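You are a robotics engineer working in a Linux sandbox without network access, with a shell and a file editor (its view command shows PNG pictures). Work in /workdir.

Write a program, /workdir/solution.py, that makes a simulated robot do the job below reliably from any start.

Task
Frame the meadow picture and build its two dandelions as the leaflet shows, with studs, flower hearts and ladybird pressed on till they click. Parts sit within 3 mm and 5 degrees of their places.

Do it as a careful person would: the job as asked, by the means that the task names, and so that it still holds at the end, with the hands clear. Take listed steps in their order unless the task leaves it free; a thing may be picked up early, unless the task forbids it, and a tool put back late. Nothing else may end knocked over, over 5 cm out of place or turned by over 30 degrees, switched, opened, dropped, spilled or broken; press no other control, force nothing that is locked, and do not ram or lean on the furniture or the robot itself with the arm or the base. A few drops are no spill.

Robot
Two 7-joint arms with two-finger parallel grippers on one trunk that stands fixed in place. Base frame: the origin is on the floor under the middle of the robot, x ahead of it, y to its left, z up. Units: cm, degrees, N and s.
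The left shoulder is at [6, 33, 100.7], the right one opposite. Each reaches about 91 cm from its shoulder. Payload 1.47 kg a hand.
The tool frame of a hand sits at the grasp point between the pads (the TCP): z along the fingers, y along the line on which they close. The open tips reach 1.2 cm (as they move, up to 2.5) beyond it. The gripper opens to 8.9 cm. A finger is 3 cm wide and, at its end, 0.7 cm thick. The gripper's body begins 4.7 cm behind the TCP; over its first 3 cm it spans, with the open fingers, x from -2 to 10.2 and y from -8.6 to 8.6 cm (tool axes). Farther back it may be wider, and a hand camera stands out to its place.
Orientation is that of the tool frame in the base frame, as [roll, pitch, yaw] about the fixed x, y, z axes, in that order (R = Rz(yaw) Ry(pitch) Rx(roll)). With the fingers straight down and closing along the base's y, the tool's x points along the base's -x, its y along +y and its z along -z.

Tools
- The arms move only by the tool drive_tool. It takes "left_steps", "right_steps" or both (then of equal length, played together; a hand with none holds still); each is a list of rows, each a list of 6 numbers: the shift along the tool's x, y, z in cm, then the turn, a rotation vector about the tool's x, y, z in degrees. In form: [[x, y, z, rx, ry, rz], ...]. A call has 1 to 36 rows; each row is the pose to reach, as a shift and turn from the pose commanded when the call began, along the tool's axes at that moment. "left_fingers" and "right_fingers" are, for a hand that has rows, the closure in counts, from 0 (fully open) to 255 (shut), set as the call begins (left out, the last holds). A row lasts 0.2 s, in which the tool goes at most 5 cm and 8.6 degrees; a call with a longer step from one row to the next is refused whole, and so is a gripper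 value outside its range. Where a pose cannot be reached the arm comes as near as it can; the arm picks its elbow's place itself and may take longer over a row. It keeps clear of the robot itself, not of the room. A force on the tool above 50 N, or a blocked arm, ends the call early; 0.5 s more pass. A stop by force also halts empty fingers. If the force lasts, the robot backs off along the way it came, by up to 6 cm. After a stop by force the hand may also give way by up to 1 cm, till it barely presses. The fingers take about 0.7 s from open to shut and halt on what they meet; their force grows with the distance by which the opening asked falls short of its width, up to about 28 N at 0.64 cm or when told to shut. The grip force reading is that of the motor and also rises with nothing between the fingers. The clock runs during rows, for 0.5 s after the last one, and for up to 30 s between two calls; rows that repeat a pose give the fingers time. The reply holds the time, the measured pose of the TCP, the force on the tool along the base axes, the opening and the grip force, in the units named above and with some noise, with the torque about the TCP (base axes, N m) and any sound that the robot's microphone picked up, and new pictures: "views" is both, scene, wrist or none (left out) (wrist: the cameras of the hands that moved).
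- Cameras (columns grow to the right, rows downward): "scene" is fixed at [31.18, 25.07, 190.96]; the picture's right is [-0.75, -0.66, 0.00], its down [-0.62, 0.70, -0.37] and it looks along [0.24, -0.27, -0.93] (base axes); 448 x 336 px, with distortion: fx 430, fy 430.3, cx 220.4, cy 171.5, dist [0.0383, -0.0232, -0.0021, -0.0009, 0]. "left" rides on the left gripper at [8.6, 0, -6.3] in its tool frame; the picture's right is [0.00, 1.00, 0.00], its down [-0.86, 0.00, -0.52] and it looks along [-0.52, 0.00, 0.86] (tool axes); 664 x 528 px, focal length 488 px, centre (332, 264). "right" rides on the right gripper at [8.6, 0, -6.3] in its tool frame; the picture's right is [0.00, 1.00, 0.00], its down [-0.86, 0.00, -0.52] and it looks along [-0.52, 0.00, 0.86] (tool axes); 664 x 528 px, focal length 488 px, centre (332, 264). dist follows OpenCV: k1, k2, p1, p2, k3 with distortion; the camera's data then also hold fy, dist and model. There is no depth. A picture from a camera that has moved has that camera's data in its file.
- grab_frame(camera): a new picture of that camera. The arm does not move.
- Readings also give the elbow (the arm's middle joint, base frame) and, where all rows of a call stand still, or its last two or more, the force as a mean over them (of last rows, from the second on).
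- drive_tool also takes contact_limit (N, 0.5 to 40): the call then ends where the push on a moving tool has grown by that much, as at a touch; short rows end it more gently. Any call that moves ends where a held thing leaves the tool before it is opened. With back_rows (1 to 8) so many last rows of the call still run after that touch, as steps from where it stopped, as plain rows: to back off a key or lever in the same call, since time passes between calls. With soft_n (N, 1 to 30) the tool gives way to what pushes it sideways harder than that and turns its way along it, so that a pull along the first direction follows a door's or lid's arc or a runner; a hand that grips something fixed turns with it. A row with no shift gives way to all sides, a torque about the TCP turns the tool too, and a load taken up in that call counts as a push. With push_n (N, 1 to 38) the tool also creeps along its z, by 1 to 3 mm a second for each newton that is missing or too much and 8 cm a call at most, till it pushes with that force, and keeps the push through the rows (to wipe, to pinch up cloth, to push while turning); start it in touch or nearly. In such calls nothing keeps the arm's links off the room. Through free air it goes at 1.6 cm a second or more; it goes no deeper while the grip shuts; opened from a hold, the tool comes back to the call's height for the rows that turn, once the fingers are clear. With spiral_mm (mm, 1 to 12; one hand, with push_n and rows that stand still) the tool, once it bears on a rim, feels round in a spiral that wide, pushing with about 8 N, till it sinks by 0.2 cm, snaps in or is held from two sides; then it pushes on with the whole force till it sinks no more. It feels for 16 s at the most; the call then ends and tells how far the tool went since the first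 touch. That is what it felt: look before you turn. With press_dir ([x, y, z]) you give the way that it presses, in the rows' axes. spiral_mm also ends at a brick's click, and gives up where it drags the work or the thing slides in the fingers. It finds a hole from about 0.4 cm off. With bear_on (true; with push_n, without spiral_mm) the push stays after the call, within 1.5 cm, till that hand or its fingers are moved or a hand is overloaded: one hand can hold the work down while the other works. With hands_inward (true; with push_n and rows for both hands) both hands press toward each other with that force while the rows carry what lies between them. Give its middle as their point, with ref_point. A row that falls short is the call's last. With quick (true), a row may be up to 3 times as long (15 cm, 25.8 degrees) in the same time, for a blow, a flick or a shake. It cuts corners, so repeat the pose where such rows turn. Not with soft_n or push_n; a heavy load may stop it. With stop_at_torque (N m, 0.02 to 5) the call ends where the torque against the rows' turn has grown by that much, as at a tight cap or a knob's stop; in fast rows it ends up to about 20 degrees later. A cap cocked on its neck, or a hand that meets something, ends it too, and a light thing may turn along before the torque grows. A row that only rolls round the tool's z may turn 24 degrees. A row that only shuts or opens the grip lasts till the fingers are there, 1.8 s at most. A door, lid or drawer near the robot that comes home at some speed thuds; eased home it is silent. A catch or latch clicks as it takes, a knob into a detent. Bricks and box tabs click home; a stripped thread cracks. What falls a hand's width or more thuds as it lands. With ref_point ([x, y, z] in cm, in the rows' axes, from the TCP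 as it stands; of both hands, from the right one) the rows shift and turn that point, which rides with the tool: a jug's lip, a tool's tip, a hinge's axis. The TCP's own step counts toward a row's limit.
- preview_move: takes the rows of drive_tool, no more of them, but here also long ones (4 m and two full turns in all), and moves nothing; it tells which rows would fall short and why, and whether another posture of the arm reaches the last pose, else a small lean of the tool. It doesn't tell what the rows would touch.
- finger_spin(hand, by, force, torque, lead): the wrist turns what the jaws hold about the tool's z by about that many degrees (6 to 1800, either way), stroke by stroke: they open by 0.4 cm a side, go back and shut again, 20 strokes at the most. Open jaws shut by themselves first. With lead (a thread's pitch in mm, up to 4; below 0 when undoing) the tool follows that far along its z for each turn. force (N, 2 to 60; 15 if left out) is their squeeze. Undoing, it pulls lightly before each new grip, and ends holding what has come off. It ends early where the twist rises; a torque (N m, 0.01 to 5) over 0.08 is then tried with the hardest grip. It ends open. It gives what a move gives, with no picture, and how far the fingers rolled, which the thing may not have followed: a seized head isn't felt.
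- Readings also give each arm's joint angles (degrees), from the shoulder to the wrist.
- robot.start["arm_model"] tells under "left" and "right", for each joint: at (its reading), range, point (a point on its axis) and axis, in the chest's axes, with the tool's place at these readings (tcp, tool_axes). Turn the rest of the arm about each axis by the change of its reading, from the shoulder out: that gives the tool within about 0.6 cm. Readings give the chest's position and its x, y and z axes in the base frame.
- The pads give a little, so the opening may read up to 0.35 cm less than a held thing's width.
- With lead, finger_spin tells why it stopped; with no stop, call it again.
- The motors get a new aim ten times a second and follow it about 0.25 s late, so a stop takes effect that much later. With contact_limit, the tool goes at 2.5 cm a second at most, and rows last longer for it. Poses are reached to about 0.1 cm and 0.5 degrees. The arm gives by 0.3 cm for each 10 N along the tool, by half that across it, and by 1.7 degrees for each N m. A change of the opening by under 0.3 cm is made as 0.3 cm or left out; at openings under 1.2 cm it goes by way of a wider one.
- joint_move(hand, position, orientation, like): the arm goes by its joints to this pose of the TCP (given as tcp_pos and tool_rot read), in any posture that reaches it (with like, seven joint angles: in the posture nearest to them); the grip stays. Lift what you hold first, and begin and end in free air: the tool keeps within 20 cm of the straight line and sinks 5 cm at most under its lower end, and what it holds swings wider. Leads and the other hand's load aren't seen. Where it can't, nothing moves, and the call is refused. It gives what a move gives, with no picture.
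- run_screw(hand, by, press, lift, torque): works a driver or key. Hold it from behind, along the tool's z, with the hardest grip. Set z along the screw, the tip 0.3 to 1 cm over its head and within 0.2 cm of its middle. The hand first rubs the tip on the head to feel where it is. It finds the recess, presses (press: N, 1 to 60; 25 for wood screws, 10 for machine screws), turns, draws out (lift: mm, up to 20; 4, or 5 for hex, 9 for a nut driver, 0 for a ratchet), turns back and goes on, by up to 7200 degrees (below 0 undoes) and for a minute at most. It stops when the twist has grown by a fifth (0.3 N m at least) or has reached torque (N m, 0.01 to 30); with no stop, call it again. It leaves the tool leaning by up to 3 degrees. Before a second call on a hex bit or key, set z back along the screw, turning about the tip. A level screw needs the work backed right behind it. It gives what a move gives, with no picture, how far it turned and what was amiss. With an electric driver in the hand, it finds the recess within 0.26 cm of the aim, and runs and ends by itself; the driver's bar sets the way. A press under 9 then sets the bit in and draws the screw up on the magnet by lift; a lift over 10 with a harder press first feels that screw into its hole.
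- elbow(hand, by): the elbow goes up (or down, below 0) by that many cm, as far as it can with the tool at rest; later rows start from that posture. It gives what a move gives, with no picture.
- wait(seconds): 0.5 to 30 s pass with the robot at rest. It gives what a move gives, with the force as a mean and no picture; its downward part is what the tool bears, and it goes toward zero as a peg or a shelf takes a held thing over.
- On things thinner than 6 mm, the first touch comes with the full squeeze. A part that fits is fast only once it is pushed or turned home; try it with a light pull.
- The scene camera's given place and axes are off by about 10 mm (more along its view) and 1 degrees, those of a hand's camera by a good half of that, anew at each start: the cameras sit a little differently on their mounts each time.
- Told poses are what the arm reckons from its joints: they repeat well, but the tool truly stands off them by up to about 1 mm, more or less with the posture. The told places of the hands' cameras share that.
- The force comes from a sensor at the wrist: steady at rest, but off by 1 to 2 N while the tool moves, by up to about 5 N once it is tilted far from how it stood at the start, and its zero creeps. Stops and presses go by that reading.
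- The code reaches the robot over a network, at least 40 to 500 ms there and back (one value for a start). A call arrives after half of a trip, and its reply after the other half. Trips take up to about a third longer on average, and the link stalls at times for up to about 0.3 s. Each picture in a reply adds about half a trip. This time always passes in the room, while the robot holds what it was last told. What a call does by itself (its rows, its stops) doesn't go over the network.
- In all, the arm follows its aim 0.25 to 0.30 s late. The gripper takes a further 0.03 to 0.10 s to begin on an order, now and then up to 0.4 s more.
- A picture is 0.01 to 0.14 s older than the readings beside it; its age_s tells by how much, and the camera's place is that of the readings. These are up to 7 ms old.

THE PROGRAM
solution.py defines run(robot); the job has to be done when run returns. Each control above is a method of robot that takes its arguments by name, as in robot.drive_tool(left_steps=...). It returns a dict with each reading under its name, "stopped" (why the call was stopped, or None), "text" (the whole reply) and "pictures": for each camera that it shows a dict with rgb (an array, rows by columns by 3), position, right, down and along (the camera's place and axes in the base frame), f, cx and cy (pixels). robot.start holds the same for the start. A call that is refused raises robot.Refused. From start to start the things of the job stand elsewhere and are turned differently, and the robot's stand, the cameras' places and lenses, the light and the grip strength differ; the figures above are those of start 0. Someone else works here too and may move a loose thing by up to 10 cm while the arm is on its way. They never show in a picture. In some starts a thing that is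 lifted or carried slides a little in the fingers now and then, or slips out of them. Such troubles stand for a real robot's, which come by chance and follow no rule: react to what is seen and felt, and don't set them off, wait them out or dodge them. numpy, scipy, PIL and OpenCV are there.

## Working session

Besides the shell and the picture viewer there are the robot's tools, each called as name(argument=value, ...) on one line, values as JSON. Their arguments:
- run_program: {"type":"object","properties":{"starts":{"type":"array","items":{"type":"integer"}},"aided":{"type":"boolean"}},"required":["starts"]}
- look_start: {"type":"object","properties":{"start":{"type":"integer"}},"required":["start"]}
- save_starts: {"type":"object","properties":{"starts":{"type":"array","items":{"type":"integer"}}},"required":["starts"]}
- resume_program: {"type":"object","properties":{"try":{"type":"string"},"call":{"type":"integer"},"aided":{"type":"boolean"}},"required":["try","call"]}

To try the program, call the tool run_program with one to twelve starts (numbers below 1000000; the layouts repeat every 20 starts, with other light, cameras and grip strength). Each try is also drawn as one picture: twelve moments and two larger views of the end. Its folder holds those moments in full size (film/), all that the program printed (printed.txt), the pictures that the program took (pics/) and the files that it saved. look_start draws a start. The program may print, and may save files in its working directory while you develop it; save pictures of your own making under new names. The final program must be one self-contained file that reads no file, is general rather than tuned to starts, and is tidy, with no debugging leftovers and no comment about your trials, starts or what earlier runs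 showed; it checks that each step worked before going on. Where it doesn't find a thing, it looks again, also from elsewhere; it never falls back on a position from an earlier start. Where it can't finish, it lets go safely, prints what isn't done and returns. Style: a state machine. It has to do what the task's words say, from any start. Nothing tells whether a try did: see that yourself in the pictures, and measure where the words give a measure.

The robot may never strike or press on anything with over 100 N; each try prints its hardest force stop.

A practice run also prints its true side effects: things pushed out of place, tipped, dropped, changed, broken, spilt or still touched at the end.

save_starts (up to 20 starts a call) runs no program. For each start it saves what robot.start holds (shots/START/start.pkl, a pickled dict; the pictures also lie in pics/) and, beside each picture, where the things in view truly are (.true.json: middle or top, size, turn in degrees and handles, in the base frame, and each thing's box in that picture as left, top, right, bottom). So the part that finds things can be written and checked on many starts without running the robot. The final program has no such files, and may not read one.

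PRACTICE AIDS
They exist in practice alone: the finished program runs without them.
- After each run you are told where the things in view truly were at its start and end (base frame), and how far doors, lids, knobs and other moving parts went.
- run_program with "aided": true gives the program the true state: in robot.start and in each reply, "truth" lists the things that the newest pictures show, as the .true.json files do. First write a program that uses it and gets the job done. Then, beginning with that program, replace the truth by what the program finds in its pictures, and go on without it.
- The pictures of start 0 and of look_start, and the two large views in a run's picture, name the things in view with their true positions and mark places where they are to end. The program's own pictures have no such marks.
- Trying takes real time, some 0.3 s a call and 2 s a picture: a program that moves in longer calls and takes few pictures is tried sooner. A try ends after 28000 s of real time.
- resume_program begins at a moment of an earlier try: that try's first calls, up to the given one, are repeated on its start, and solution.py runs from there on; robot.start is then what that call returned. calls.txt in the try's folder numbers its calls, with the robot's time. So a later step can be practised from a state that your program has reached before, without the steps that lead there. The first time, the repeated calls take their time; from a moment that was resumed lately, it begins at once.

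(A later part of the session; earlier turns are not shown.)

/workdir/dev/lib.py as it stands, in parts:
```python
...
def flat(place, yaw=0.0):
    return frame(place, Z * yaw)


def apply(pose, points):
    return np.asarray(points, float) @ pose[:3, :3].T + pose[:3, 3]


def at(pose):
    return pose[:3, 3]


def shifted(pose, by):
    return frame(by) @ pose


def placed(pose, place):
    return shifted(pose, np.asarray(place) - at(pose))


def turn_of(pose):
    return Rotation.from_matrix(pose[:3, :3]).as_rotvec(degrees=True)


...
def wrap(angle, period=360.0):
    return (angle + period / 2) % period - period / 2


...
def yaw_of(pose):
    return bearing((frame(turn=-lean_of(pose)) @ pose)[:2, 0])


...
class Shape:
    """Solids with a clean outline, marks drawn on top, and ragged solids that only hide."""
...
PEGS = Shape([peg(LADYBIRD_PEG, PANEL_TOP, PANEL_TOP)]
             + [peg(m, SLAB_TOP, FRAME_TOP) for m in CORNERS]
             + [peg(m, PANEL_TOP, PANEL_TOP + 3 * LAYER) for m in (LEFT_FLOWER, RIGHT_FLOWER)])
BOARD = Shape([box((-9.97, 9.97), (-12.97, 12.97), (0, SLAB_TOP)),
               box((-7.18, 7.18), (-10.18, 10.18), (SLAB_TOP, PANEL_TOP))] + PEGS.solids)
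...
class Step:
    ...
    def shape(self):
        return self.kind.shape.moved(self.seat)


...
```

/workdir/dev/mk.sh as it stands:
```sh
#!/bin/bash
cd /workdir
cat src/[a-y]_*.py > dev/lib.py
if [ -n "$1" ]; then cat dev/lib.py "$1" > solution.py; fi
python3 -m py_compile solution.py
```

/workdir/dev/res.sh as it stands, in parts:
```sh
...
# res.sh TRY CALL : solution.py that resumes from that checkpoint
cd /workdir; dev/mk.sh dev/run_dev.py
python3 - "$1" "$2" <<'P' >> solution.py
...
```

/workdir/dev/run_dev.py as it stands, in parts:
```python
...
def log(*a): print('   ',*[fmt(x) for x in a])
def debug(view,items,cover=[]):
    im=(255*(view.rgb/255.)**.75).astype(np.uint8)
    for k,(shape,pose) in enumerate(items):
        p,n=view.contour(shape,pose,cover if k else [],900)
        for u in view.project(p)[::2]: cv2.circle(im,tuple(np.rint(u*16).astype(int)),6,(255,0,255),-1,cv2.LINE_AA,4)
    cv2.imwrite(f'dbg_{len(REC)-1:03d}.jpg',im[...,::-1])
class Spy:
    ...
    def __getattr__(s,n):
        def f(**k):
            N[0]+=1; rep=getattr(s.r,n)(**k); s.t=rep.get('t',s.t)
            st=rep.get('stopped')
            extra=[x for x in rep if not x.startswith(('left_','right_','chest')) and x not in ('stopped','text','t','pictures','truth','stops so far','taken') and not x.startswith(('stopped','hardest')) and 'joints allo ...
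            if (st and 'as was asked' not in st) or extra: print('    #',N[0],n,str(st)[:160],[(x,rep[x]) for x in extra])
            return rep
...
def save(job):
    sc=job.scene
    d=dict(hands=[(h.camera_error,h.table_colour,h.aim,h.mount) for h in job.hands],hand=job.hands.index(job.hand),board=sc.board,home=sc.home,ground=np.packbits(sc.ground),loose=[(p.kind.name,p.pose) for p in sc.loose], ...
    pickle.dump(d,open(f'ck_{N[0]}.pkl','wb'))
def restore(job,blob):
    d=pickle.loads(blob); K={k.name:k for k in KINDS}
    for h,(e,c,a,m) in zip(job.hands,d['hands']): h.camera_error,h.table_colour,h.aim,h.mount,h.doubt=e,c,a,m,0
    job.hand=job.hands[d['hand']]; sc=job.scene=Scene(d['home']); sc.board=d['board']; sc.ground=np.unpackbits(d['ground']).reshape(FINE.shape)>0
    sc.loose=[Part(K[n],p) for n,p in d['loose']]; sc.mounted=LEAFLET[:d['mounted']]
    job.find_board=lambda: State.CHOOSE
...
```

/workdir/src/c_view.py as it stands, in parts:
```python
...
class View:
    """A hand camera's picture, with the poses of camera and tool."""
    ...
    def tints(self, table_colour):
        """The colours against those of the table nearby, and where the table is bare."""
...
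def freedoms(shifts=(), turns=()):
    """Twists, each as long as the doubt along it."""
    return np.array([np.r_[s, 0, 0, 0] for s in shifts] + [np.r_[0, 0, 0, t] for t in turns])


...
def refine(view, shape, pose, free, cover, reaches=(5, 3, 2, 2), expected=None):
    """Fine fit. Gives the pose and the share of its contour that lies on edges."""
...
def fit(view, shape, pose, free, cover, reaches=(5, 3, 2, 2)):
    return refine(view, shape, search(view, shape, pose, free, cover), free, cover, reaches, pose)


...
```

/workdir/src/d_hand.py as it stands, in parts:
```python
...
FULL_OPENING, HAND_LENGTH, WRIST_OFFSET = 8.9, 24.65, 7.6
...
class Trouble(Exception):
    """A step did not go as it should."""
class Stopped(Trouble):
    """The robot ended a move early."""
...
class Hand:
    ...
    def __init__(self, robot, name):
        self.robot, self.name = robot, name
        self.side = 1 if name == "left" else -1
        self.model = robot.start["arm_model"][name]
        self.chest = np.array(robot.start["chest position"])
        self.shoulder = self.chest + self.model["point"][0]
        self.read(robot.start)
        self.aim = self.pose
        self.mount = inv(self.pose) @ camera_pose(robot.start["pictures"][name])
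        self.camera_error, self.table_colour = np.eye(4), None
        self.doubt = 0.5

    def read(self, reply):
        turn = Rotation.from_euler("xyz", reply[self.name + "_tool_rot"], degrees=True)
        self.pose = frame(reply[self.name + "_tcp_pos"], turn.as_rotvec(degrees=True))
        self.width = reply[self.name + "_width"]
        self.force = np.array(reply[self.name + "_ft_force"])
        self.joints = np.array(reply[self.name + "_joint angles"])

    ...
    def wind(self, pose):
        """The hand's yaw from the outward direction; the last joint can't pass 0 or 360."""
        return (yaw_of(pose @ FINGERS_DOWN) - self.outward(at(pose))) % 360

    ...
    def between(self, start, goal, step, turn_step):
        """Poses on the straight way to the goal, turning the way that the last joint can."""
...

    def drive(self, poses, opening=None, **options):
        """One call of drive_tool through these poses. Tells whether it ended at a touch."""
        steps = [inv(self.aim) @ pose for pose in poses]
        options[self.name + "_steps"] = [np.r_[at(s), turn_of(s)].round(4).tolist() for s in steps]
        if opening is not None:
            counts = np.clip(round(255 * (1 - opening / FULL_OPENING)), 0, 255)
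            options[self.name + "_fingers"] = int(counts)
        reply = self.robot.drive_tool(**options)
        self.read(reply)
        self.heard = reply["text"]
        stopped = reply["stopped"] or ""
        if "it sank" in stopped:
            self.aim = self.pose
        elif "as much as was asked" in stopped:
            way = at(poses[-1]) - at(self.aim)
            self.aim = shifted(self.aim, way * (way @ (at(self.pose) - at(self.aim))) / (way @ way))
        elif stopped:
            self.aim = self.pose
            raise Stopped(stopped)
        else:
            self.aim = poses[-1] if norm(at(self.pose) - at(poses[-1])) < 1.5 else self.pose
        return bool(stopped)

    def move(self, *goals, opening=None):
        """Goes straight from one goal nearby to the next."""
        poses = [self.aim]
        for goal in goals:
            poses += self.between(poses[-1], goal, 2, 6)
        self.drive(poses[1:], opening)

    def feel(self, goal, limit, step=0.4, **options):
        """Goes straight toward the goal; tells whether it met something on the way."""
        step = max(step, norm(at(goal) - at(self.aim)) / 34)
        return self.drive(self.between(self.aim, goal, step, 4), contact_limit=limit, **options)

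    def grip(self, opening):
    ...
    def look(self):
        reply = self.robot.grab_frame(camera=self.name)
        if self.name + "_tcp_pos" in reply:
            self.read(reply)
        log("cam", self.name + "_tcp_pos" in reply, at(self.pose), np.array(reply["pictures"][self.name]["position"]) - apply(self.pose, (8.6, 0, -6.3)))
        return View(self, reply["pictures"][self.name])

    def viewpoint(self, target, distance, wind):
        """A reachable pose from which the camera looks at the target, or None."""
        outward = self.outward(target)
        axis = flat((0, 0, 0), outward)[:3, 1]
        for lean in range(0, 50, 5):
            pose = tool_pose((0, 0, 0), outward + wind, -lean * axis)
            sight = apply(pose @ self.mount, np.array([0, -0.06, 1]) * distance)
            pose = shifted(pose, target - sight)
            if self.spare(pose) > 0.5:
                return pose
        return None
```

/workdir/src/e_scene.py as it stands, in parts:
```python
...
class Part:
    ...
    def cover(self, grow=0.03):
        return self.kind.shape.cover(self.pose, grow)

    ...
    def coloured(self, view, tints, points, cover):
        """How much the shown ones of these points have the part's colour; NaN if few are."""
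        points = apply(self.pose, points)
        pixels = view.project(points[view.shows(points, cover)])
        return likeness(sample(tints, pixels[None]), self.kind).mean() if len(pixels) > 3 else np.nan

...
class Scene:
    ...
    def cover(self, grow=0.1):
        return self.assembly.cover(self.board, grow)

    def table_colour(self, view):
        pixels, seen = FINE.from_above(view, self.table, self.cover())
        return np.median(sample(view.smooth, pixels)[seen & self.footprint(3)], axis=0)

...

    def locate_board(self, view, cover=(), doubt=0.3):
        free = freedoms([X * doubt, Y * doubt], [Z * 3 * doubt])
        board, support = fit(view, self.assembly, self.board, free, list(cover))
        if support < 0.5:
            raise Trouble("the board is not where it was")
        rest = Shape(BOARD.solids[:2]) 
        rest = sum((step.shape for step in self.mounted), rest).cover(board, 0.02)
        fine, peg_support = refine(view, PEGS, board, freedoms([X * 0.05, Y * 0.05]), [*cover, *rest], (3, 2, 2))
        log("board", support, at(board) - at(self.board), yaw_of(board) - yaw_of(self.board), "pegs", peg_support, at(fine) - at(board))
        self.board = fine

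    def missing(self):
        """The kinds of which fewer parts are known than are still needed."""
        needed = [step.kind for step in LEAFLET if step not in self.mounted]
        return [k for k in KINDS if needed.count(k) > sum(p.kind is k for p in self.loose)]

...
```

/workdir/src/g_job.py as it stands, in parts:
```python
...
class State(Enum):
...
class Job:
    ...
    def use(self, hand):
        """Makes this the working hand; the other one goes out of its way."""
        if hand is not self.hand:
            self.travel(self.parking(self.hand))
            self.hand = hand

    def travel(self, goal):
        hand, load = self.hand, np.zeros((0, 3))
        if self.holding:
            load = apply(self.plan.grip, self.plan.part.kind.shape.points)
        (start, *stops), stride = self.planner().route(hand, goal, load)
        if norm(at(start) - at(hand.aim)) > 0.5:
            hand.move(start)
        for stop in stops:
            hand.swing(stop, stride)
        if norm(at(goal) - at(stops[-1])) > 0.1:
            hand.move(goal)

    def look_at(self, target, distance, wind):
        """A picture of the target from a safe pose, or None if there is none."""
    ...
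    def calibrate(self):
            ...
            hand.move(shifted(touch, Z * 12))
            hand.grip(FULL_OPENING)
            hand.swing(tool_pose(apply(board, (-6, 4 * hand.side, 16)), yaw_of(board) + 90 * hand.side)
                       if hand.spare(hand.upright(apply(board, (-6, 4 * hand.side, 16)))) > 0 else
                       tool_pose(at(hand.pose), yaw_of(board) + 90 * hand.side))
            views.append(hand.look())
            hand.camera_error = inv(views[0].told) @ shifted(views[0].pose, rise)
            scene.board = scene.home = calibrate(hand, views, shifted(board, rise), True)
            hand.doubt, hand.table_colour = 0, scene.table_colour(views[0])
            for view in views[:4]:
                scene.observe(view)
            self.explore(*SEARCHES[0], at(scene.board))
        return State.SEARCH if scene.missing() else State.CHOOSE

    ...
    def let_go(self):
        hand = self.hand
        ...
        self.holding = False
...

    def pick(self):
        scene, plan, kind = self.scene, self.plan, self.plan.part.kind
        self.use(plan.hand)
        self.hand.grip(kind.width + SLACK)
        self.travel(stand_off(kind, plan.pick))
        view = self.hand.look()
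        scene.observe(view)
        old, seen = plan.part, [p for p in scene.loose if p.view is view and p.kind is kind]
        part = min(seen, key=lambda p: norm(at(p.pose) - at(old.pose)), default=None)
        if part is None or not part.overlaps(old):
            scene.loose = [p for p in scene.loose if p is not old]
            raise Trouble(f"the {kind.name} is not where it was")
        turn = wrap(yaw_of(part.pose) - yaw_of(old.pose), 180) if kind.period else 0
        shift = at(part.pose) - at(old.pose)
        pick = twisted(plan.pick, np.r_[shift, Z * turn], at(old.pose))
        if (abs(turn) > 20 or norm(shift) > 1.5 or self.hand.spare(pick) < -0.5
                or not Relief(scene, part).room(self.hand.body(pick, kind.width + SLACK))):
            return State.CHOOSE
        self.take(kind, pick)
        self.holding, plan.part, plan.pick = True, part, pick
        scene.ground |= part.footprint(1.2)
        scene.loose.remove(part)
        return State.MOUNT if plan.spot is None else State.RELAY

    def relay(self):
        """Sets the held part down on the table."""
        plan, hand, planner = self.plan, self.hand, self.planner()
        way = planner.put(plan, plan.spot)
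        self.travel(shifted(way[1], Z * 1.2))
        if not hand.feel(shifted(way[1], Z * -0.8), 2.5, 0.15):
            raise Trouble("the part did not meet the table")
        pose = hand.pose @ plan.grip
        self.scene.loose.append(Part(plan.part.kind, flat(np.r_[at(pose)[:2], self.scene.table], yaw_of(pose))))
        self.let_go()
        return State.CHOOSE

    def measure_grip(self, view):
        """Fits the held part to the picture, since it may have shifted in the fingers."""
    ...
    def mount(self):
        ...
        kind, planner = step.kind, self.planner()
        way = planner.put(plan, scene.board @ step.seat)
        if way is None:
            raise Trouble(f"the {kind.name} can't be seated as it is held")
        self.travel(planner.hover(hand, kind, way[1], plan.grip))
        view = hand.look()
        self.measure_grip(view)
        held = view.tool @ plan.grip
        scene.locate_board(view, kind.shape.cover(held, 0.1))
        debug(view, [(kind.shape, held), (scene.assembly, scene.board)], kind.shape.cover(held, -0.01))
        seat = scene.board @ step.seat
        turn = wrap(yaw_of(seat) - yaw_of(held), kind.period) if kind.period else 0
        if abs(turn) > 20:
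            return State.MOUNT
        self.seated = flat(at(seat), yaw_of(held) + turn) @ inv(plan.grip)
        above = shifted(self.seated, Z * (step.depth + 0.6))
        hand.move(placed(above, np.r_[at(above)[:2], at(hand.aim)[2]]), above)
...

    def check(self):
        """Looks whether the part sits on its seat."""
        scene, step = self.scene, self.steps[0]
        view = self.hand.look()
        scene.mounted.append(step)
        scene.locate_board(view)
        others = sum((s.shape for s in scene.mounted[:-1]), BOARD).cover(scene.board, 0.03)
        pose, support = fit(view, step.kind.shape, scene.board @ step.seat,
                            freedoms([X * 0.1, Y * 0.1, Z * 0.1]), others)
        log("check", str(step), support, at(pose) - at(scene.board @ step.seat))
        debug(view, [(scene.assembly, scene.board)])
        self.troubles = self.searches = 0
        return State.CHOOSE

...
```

```bash
cd /workdir; grep -v -E '^(left_|right_|chest|right joints|left joints)' runs/020_start0/printed.txt | cut -c1-220
```

```text
FIND_BOARD | call 0 pic 0 t 0 
    cam False [47.27, -4.06, 114.06] [0.04, -0.0, -0.02]
CALIBRATE | call 4 pic 1 t 6 
    cam False [56.04, 1.39, 104.44] [0.03, 0.01, -0.04]
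    cam False [54.61, 7.98, 100.97] [0.08, 0.04, -0.04]
    cam False [62.9, 8.23, 108.08] [0.07, 0.04, -0.01]
    cam False [67.23, -13.16, 99.05] [0.08, 0.04, -0.01]
    cal [0.31, 0.23, 0.15, 0.23] [66.71, 1.51, 73.9] -0.22 [0.23, 0.32, 1.41]
    cam False [60.97, -5.46, 91.54] [0.06, 0.06, -0.06]
    cam False [60.67, -2.41, 89.9] [0.09, 0.06, -0.0]
    cal [0.39, 0.28, 0.18, 0.28, 0.21, 0.18] [66.7, 1.51, 74.0] -0.08 [0.17, 0.32, 1.37]
    cam False [50.89, -5.48, 110.23] [0.0, -0.01, -0.02]
    cam False [30.61, -1.39, 110.25] [0.06, 0.08, -0.06]
    cam False [69.92, -25.02, 107.66] [0.02, 0.09, -0.03]
    cam False [43.15, -32.32, 110.31] [0.03, 0.01, -0.05]
    cam False [56.67, 1.35, 103.04] [-0.07, -0.17, 0.11]
    cam False [57.35, -6.27, 99.53] [-0.01, -0.2, 0.13]
    cam False [63.45, -5.51, 106.78] [-0.01, -0.17, 0.12]
    cam False [69.55, 15.2, 97.79] [0.0, -0.16, 0.14]
    cal [0.23, 0.33, 0.18, 0.25] [66.85, 1.47, 74.16] -0.02 [0.46, 0.58, -0.13]
    cam False [61.23, 8.53, 91.81] [-0.04, -0.17, 0.11]
    cam False [60.9, 5.45, 90.21] [-0.02, -0.16, 0.16]
    cal [0.31, 0.3, 0.3, 0.37, 0.28, 0.27] [66.86, 1.49, 74.09] 0.15 [0.33, 0.47, -0.04]
    cam False [51.03, 8.06, 110.29] [-0.02, -0.09, 0.13]
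    cam False [29.42, 10.63, 110.23] [0.02, -0.14, 0.16]
    cam False [67.72, 26.2, 107.57] [-0.09, -0.17, 0.22]
    cam False [43.91, 35.21, 110.26] [-0.03, -0.18, 0.1]
PICK calyx [58.5 29.7] left wind 184 lean 0 cost 3.0 spot None | call 66 pic 21 t 147 real 84
    cam False [58.6, 29.65, 82.88] [-0.1, -0.16, 0.21]
    cam False [66.45, 7.44, 83.23] [-0.06, -0.22, 0.15]
    grip 1.0 [-0.12, -0.02, 0.02] [-0.0, 0.09, -0.0]
    board 0.96 [-0.03, 0.11, 0.0] 0.04 pegs 0.97 [0.0, 0.01, 0.0]
    probe [0.0, 0.0, 0.0] False [-0.03, -0.02, -0.42] [0.4, 0.0, 0.1]
    probe [0.05, 0.0, 0.0] False [0.03, -0.04, -0.38] [-0.4, -1.2, 0.8]
    probe [-0.05, -0.0, -0.0] False [-0.06, 0.02, -0.38] [0.4, 0.1, 0.1]
    probe [0.1, 0.0, 0.0] True [0.07, -0.04, -0.09] [0.0, 0.4, 0.3]
    probe [-0.1, -0.0, -0.0] False [-0.1, 0.02, -0.41] [0.6, 0.2, 0.3]
    probe [0.15, 0.0, 0.0] True [0.18, -0.01, 0.06] [0.1, 0.2, 1.1]
    probe [-0.15, -0.0, -0.0] False [-0.13, 0.01, -0.38] [0.9, 0.0, 0.1]
    probe [0.2, 0.0, 0.0] True [0.21, -0.04, 0.09] [0.5, 0.1, 0.9]
    probe [-0.2, -0.0, -0.0] False [-0.18, 0.01, -0.44] [0.8, -0.3, 0.2]
    probe [0.25, 0.0, 0.0] True [0.27, -0.04, 0.07] [0.5, -0.2, 0.7]
    probe [-0.25, -0.0, -0.0] False [-0.21, 0.02, -0.43] [0.7, 0.3, 0.2]
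    cam False [66.44, 7.47, 83.25] [0.03, -0.14, 0.14]
    grip 1.0 [-0.02, -0.0, 0.02] [-0.0, -0.12, 0.0]
    board 0.93 [-0.16, 0.0, 0.0] 0.45 pegs 0.97 [0.0, 0.01, 0.0]
    probe [0.0, 0.0, 0.0] False [-0.04, -0.02, -0.44] [0.4, 0.1, 0.1]
    probe [0.0, 0.05, 0.0] False [0.01, 0.04, -0.45] [0.3, 0.2, 0.3]
    probe [-0.0, -0.05, -0.0] False [-0.03, -0.05, -0.43] [0.4, 0.0, 0.4]
    probe [0.0, 0.1, 0.0] False [-0.01, 0.08, -0.39] [0.3, -0.1, -0.1]
    probe [-0.0, -0.1, -0.0] True [0.01, -0.04, -0.19] [0.0, 0.6, 0.3]
    probe [0.0, 0.15, 0.0] False [0.01, 0.1, -0.34] [0.1, -0.5, -0.1]
    probe [-0.0, -0.15, -0.0] True [0.03, -0.08, -0.07] [-0.2, 0.8, 0.4]
    probe [0.0, 0.2, 0.0] False [0.01, 0.13, -0.36] [-0.8, -1.1, 0.9]
    probe [-0.0, -0.2, -0.0] True [-0.0, -0.2, 0.03] [0.0, 0.1, 0.5]
    probe [0.0, 0.25, 0.0] False [0.01, 0.2, -0.37] [0.3, 0.0, 0.4]
    probe [-0.0, -0.25, -0.0] True [0.06, -0.26, 0.05] [0.4, -0.2, 0.9]
    cam False [66.3, 7.46, 83.32] [0.01, -0.15, 0.06]
    grip 0.98 [-0.02, -0.0, 0.01] [0.0, -0.28, -0.0]
    board 0.95 [-0.01, 0.17, 0.0] 0.28 pegs 0.89 [0.01, -0.01, 0.0]
    # 155 drive_tool stopped in row 2 (left hand): it sank and bears again, or is held from two sides; the commanded pose is now the measured one [('the left tool went since the first touch', [-0.3, -0.05, -3.59])]
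    spiral [0.01, -0.08, -3.56] [-0.2, 0.2, 0.9] t: 279.5
the left tool went since the first touch: [-0.3, -0.05, -3.59]
stopped in row 2 (left hand): it sank and bears again, or is held from two sides; the commanded pose is now the measured one
    cam False [69.0, 6.95, 83.36] [-0.04, -0.16, 0.09]
    board 0.92 [-0.02, -0.0, 0.0] -0.03 pegs 0.95 [-0.01, -0.01, 0.0]
    check calyx (left flower) 0.67 [-0.1, 0.05, 0.05]
PICK ladybird [ 73.3 -16.9] right wind 343 lean 0 cost 2.8 spot None | call 158 pic 26 t 283 real 143
    cam False [73.27, -16.91, 83.25] [0.06, 0.05, 0.03]
    cam False [63.1, -4.18, 83.51] [0.07, -0.0, -0.03]
    grip 0.97 [0.0, 0.03, -0.02] [0.0, 3.1, -0.0]
    board 0.79 [-0.1, -0.02, 0.0] -0.22 pegs 0.83 [-0.02, 0.02, 0.0]
    probe [0.0, 0.0, 0.0] False [0.02, -0.02, -0.38] [0.4, 0.1, -0.2]
    probe [0.05, 0.0, 0.0] False [0.02, -0.05, -0.4] [0.0, -0.3, -0.2]
    probe [-0.05, -0.0, -0.0] False [-0.06, 0.02, -0.4] [0.0, -0.2, -0.2]
    probe [0.1, 0.0, 0.0] True [0.07, -0.0, -0.14] [-0.4, -0.4, -0.1]
    probe [-0.1, -0.0, -0.0] False [-0.07, -0.01, -0.42] [0.3, -0.1, -0.1]
    probe [0.15, 0.0, 0.0] True [0.08, 0.02, -0.05] [0.2, -0.1, -0.2]
    probe [-0.15, -0.0, -0.0] True [-0.15, 0.01, -0.15] [0.1, -0.1, -0.3]
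    probe [0.2, 0.0, 0.0] True [0.21, 0.05, 0.03] [0.2, -0.2, 0.0]
    probe [-0.2, -0.0, -0.0] False [-0.17, 0.02, -0.39] [0.3, -0.1, -0.1]
    probe [0.25, 0.0, 0.0] True [0.31, 0.01, 0.02] [0.3, -0.3, 0.3]
    probe [-0.25, -0.0, -0.0] True [-0.23, 0.08, -0.17] [0.2, -0.3, -0.2]
    cam False [63.02, -6.51, 83.51] [0.07, 0.09, -0.04]
    grip 0.97 [-0.01, -0.0, -0.01] [0.0, -1.66, -0.0]
    board 0.85 [-0.11, -0.07, 0.0] -0.56 pegs 0.57 [-0.02, -0.02, 0.0]
    probe [0.0, 0.0, 0.0] False [-0.0, 0.04, -0.43] [0.0, 0.3, -0.2]
    probe [0.0, 0.05, 0.0] False [0.01, 0.14, -0.41] [-0.1, -0.3, -0.1]
    probe [-0.0, -0.05, -0.0] False [0.03, 0.02, -0.42] [0.0, 0.0, -0.1]
    probe [0.0, 0.1, 0.0] False [-0.0, 0.14, -0.38] [0.1, 0.2, -0.2]
    probe [-0.0, -0.1, -0.0] False [-0.02, 0.0, -0.38] [0.3, 0.3, -0.7]
    probe [0.0, 0.15, 0.0] True [-0.02, 0.26, 0.07] [0.1, -0.1, 0.1]
    probe [-0.0, -0.15, -0.0] False [-0.02, 0.01, -0.44] [0.0, 0.9, -0.3]
    probe [0.0, 0.2, 0.0] True [0.04, 0.28, 0.06] [0.3, 0.0, 0.1]
    probe [-0.0, -0.2, -0.0] False [-0.02, -0.06, -0.42] [0.1, 0.1, -0.3]
    probe [0.0, 0.25, 0.0] True [-0.01, 0.36, 0.1] [0.3, -0.1, -0.1]
    probe [-0.0, -0.25, -0.0] False [-0.03, -0.09, -0.44] [-0.3, 0.1, -0.1]
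    cam False [62.82, -6.61, 83.53] [0.07, 0.03, -0.01]
    grip 0.97 [-0.02, 0.0, 0.01] [0.03, -1.55, -0.0]
    board 0.86 [0.0, -0.05, 0.0] 0.06 pegs 0.6 [-0.01, 0.02, 0.0]
    # 253 drive_tool stopped in row 2 (right hand): it sank and bears again, or is held from two sides; the commanded pose is now the measured one [('the right tool went since the first touch', [-0.16, -0.04, -0.67])]
    spiral [0.17, -0.03, -0.61] [-0.6, -0.2, 1.7] t: 433.6
the right tool went since the first touch: [-0.16, -0.04, -0.67]
stopped in row 2 (right hand): it sank and bears again, or is held from two sides; the commanded pose is now the measured one
    press 8.0 [0.18, -0.02, 0.21] [-0.3, -0.1, 1.5] t: 435.7
stopped in row 7 (right hand): the force on the tool changed by as much as was asked; the commanded pose now lies on the row's line, as far along as the tool got
    # 255 drive_tool stopped in row 8 (right hand): the force on the tool changed by as much as was asked; the commanded pose now lies on the row's line, as far along as the tool go [('heard', 'snap')]
    press 12.0 [0.17, -0.0, 0.05] [0.5, 0.7, 0.3] t: 437.9
heard: snap
stopped in row 8 (right hand): the force on the tool changed by as much as was asked; the commanded pose now lies on the row's line, as far along as the tool got
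    press 16.0 [0.27, 0.02, 0.04] [0.9, 0.6, -0.3] t: 440.9
stopped in row 11 (right hand): the force on the tool changed by as much as was asked; the commanded pose now lies on the row's line, as far along as the tool got
    press 20.0 [0.25, -0.03, 0.02] [0.4, 0.8, 0.1] t: 444.1
stopped in row 12 (right hand): the force on the tool changed by as much as was asked; the commanded pose now lies on the row's line, as far along as the tool got
    press 25.0 [0.35, 0.02, -0.03] [-7.1, -3.4, 21.5] t: 447.9
    press 30.0 [1.07, 0.31, -0.04] [-1.7, -0.9, 35.6] t: 451.7
    cam False [63.02, -5.69, 80.48] [0.09, 0.06, -0.01]
    board 0.82 [0.62, -0.05, 0.0] -0.88 pegs 0.35 [0.01, -0.0, 0.0]
    check ladybird (meadow) 0.78 [-0.05, -0.02, -0.01]
END calls 262 pics 31 t 456.0 real 226
```

```bash
cd /workdir; ls runs/020_start0/dbg*; python3 -c "
import cv2,numpy as np
a=[cv2.imread(f'runs/020_start0/dbg_{k:03d}.jpg') for k in (25,27,28,30)]
cv2.imwrite('v/s1.png',np.vstack([np.hstack(a[:2]),np.hstack(a[2:])]))"
```

```text
runs/020_start0/dbg_022.jpg
runs/020_start0/dbg_023.jpg
runs/020_start0/dbg_024.jpg
runs/020_start0/dbg_025.jpg
runs/020_start0/dbg_027.jpg
runs/020_start0/dbg_028.jpg
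runs/020_start0/dbg_029.jpg
runs/020_start0/dbg_030.jpg
```

View /workdir/v/s1.png

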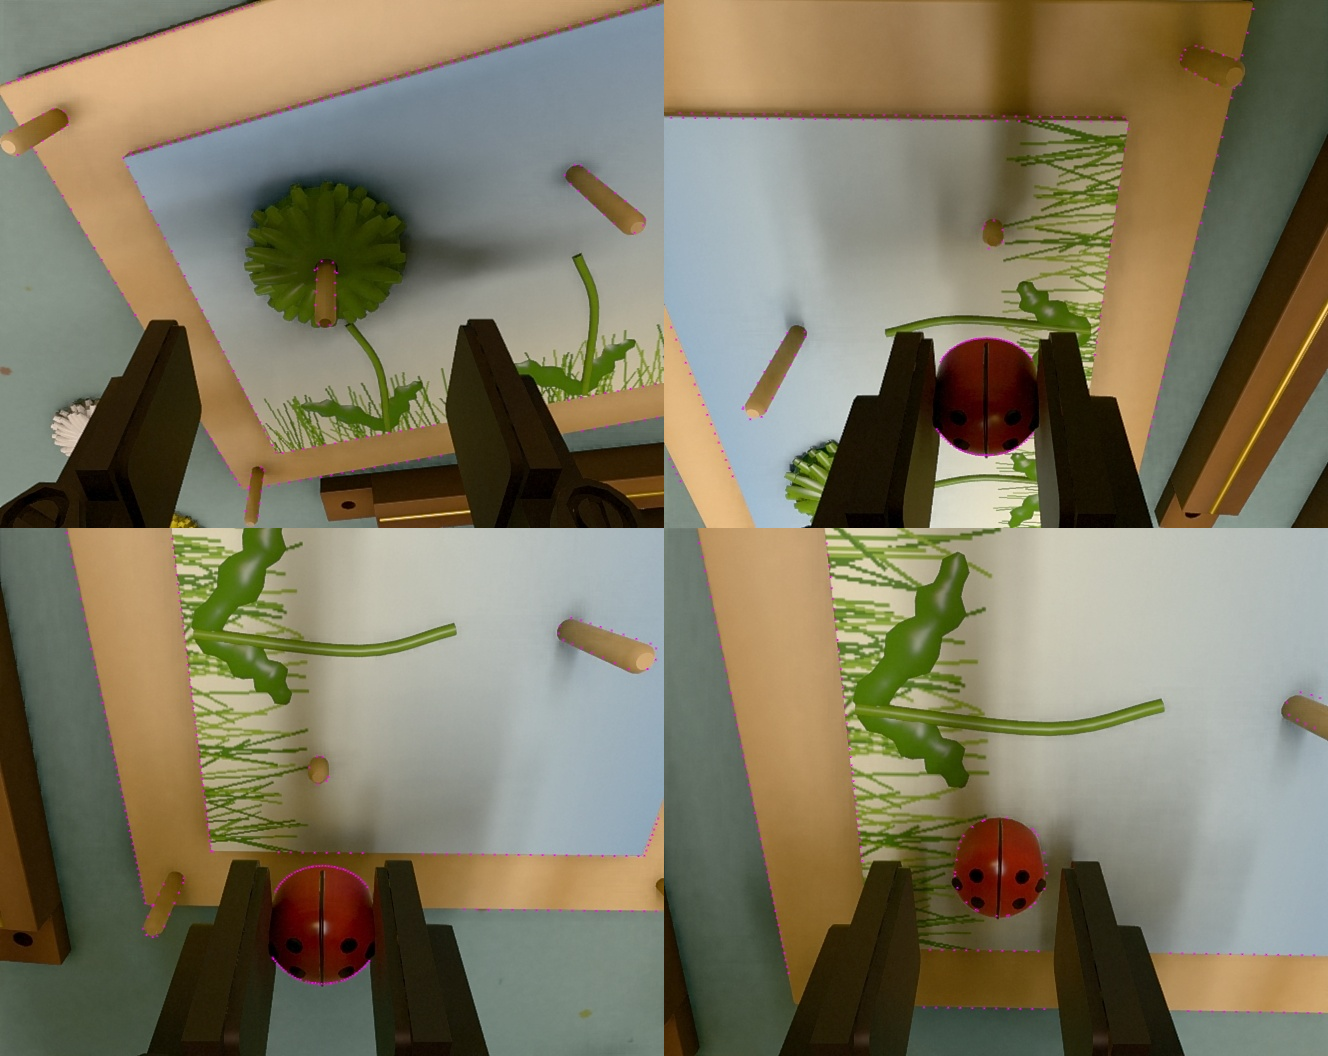

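```bash
cd /workdir; python3 - <<'E'
p='src/d_hand.py'; s=open(p).read()
a=s.index('    def drive(self'); b=s.index('    def move(self')
s=s[:a]+'''    def drive(self, poses, opening=None, **options):
        """One call of drive_tool through these poses; gives its reply."""
        steps = [inv(self.aim) @ pose for pose in poses]
        options[self.name + "_steps"] = [np.r_[at(s), turn_of(s)].round(4).tolist() for s in steps]
        if opening is not None:
            counts = np.clip(round(255 * (1 - opening / FULL_OPENING)), 0, 255)
            options[self.name + "_fingers"] = int(counts)
        reply = self.robot.drive_tool(**options)
        self.read(reply)
        self.clicked |= any(sound in str(reply.get("heard")) for sound in ("snap", "click"))
        stopped = reply["stopped"] or ""
        if "as much as was asked" in stopped:
            way = at(poses[-1]) - at(self.aim)
            self.aim = shifted(self.aim, way * (way @ (at(self.pose) - at(self.aim))) / (way @ way))
        elif stopped or norm(at(self.pose) - at(poses[-1])) > 1.5:
            self.aim = self.pose
            if "spiral_mm" not in options:
                raise Stopped(stopped or "the arm fell short")
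        else:
            self.aim = poses[-1]
        return reply

'''+s[b:]
s=s.replace('''        return self.drive(self.between(self.aim, goal, step, 4), contact_limit=limit, **options)
''','''        reply = self.drive(self.between(self.aim, goal, step, 4), contact_limit=limit)
        return bool(reply["stopped"])

    def spiral(self):
        """Feels round for the peg on whose tip the held part bears."""
        self.drive([self.aim] * 2, push_n=5, spiral_mm=4, press_dir=(-self.aim[2, :3]).tolist())
        self.aim = self.pose
''').replace("def feel(self, goal, limit, step=0.4, **options):","def feel(self, goal, limit, step=0.4):")
a=s.index('        reply = self.robot.grab_frame'); b=s.index('    def viewpoint')
s=s[:a]+'''        reply = self.drive([self.aim], views="wrist")
        log("cam", at(self.pose), np.array(reply["pictures"][self.name]["position"]) - apply(self.pose, (8.6, 0, -6.3)), at(self.pose) - at(self.aim))
        return View(self, reply["pictures"][self.name])

'''+s[b:]
s=s.replace("        self.doubt = 0.5\n","        self.doubt, self.table, self.clicked = 0.5, None, False\n")
open(p,'w').write(s)

p='src/e_scene.py'; s=open(p).read()
a=s.index('    def locate_board'); b=s.index('    def missing')
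s=s[:a]+'''    def locate_board(self, view, cover=()):
        """Fits the board to a picture, in the end by its pegs."""
        free = freedoms([X * 0.3, Y * 0.3, Z * 0.06], [Z])
        board, support = fit(view, self.assembly, self.board, free, list(cover))
        if support < 0.4:
            raise Trouble("the board is not where it was")
        rest = sum((step.shape for step in self.mounted), Shape(BOARD.solids[:2])).cover(board, 0.02)
        fine, peg_support = refine(view, PEGS, board, freedoms([X * 0.05, Y * 0.05]), [*cover, *rest], (3, 2, 2))
        log("board", support, at(board) - at(self.board), yaw_of(board) - yaw_of(self.board), "pegs", peg_support, at(fine) - at(board))
        self.board = placed(fine, np.r_[at(fine)[:2], self.table])
        return fine

'''+s[b:]
open(p,'w').write(s)

p='src/g_job.py'; s=open(p).read()
s=s.replace('''            self.hand = hand

''','''            self.hand = hand
        if hand.table:
            self.scene.board = shifted(self.scene.board, Z * (hand.table - self.scene.table))

''')
s=s.replace("hand.doubt, hand.table_colour = 0, scene.table_colour(views[0])","hand.doubt, hand.table, hand.table_colour = 0, scene.table, scene.table_colour(views[0])")
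s=s.replace("yaw_of(old.pose), 180) if kind.period","yaw_of(old.pose), kind.period) if kind.period")
a=s.index('        scene.locate_board(view, kind.shape.cover(held, 0.1))'); b=s.index('    def check(self')
s=s[:a]+'''        seat = scene.locate_board(view, kind.shape.cover(held, 0.1)) @ step.seat
        debug(view, [(kind.shape, held), (scene.assembly, seat @ inv(step.seat))], kind.shape.cover(held, -0.01))
        turn = wrap(yaw_of(seat) - yaw_of(held), kind.period) if kind.period else 0
        if abs(turn) > 20:
            return State.MOUNT
        self.seated = flat(at(seat), yaw_of(held) + turn) @ inv(plan.grip)
        above = shifted(self.seated, Z * (step.depth + 0.6))
        hand.move(placed(above, np.r_[at(above)[:2], at(hand.aim)[2]]), above)
        hand.clicked = False
        hand.feel(shifted(self.seated, Z * -0.3), 5, 0.15)
        log("insert", self.gap(), step.depth, at(hand.pose)[:2] - at(above)[:2], turn_of(hand.pose @ inv(above)))
        if self.gap() > step.depth - 0.35:
            hand.spiral()
            log("spiral", self.gap(), at(hand.pose)[:2] - at(above)[:2])
        if self.gap() > (0.5 if kind.clicks else 0.25):
            hand.move(shifted(hand.aim, Z * (step.depth + 1 - self.gap())))
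            raise Trouble(f"the {kind.name} did not go onto its peg")
        if kind.clicks:
            return State.PRESS
        self.let_go()
        return State.CHECK

    def gap(self):
        """How far the held part stands above its seat."""
        return at(self.hand.pose)[2] - at(self.seated)[2]

    def press(self):
        hand = self.hand
        for force in (14, 20, 26):
            if not hand.clicked:
                hand.feel(shifted(self.seated, Z * -1.2), force, 0.1)
                log("press", force, hand.clicked, self.gap(), hand.force, at(hand.pose)[:2] - at(self.seated)[:2])
        self.let_go()
        return State.CHECK

'''+s[b:]
s=s.replace('''        log("check", str(step), support, at(pose) - at(scene.board @ step.seat))''','''        log("check", str(step), support, at(pose) - at(scene.board @ step.seat), Part(step.kind, pose).coloured(view, view.tints(self.hand.table_colour)[0], step.kind.skin, others))''')
s=s.replace('''        self.let_go()
        return State.CHOOSE

    def give_up''','''        if self.holding:
            log("LOST", at(hand.pose))
            self.let_go()
            self.look_at(np.r_[at(hand.pose)[:2], self.scene.table], 24, hand.wind(hand.pose))
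            return State.GIVE_UP
        self.let_go()
        return State.CHOOSE

    def give_up''')
open(p,'w').write(s)
p='dev/run_dev.py'; s=open(p).read()
s=s.replace("h.aim,h.mount) for","h.aim,h.mount,h.table) for").replace("for h,(e,c,a,m) in zip(job.hands,d['hands']): h.camera_error,h.table_colour,h.aim,h.mount,h.doubt=e,c,a,m,0","for h,(e,c,a,m,t) in zip(job.hands,d['hands']): h.camera_error,h.table_colour,h.aim,h.mount,h.table,h.doubt=e,c,a,m,t,0")
s=s.replace("'joints allow' not in x]","'joints allow' not in x and x!='heard' or (x=='heard' and rep[x]!='snap')]")
open(p,'w').write(s)
E
dev/mk.sh dev/run_dev.py
```

```text
(no output)
```

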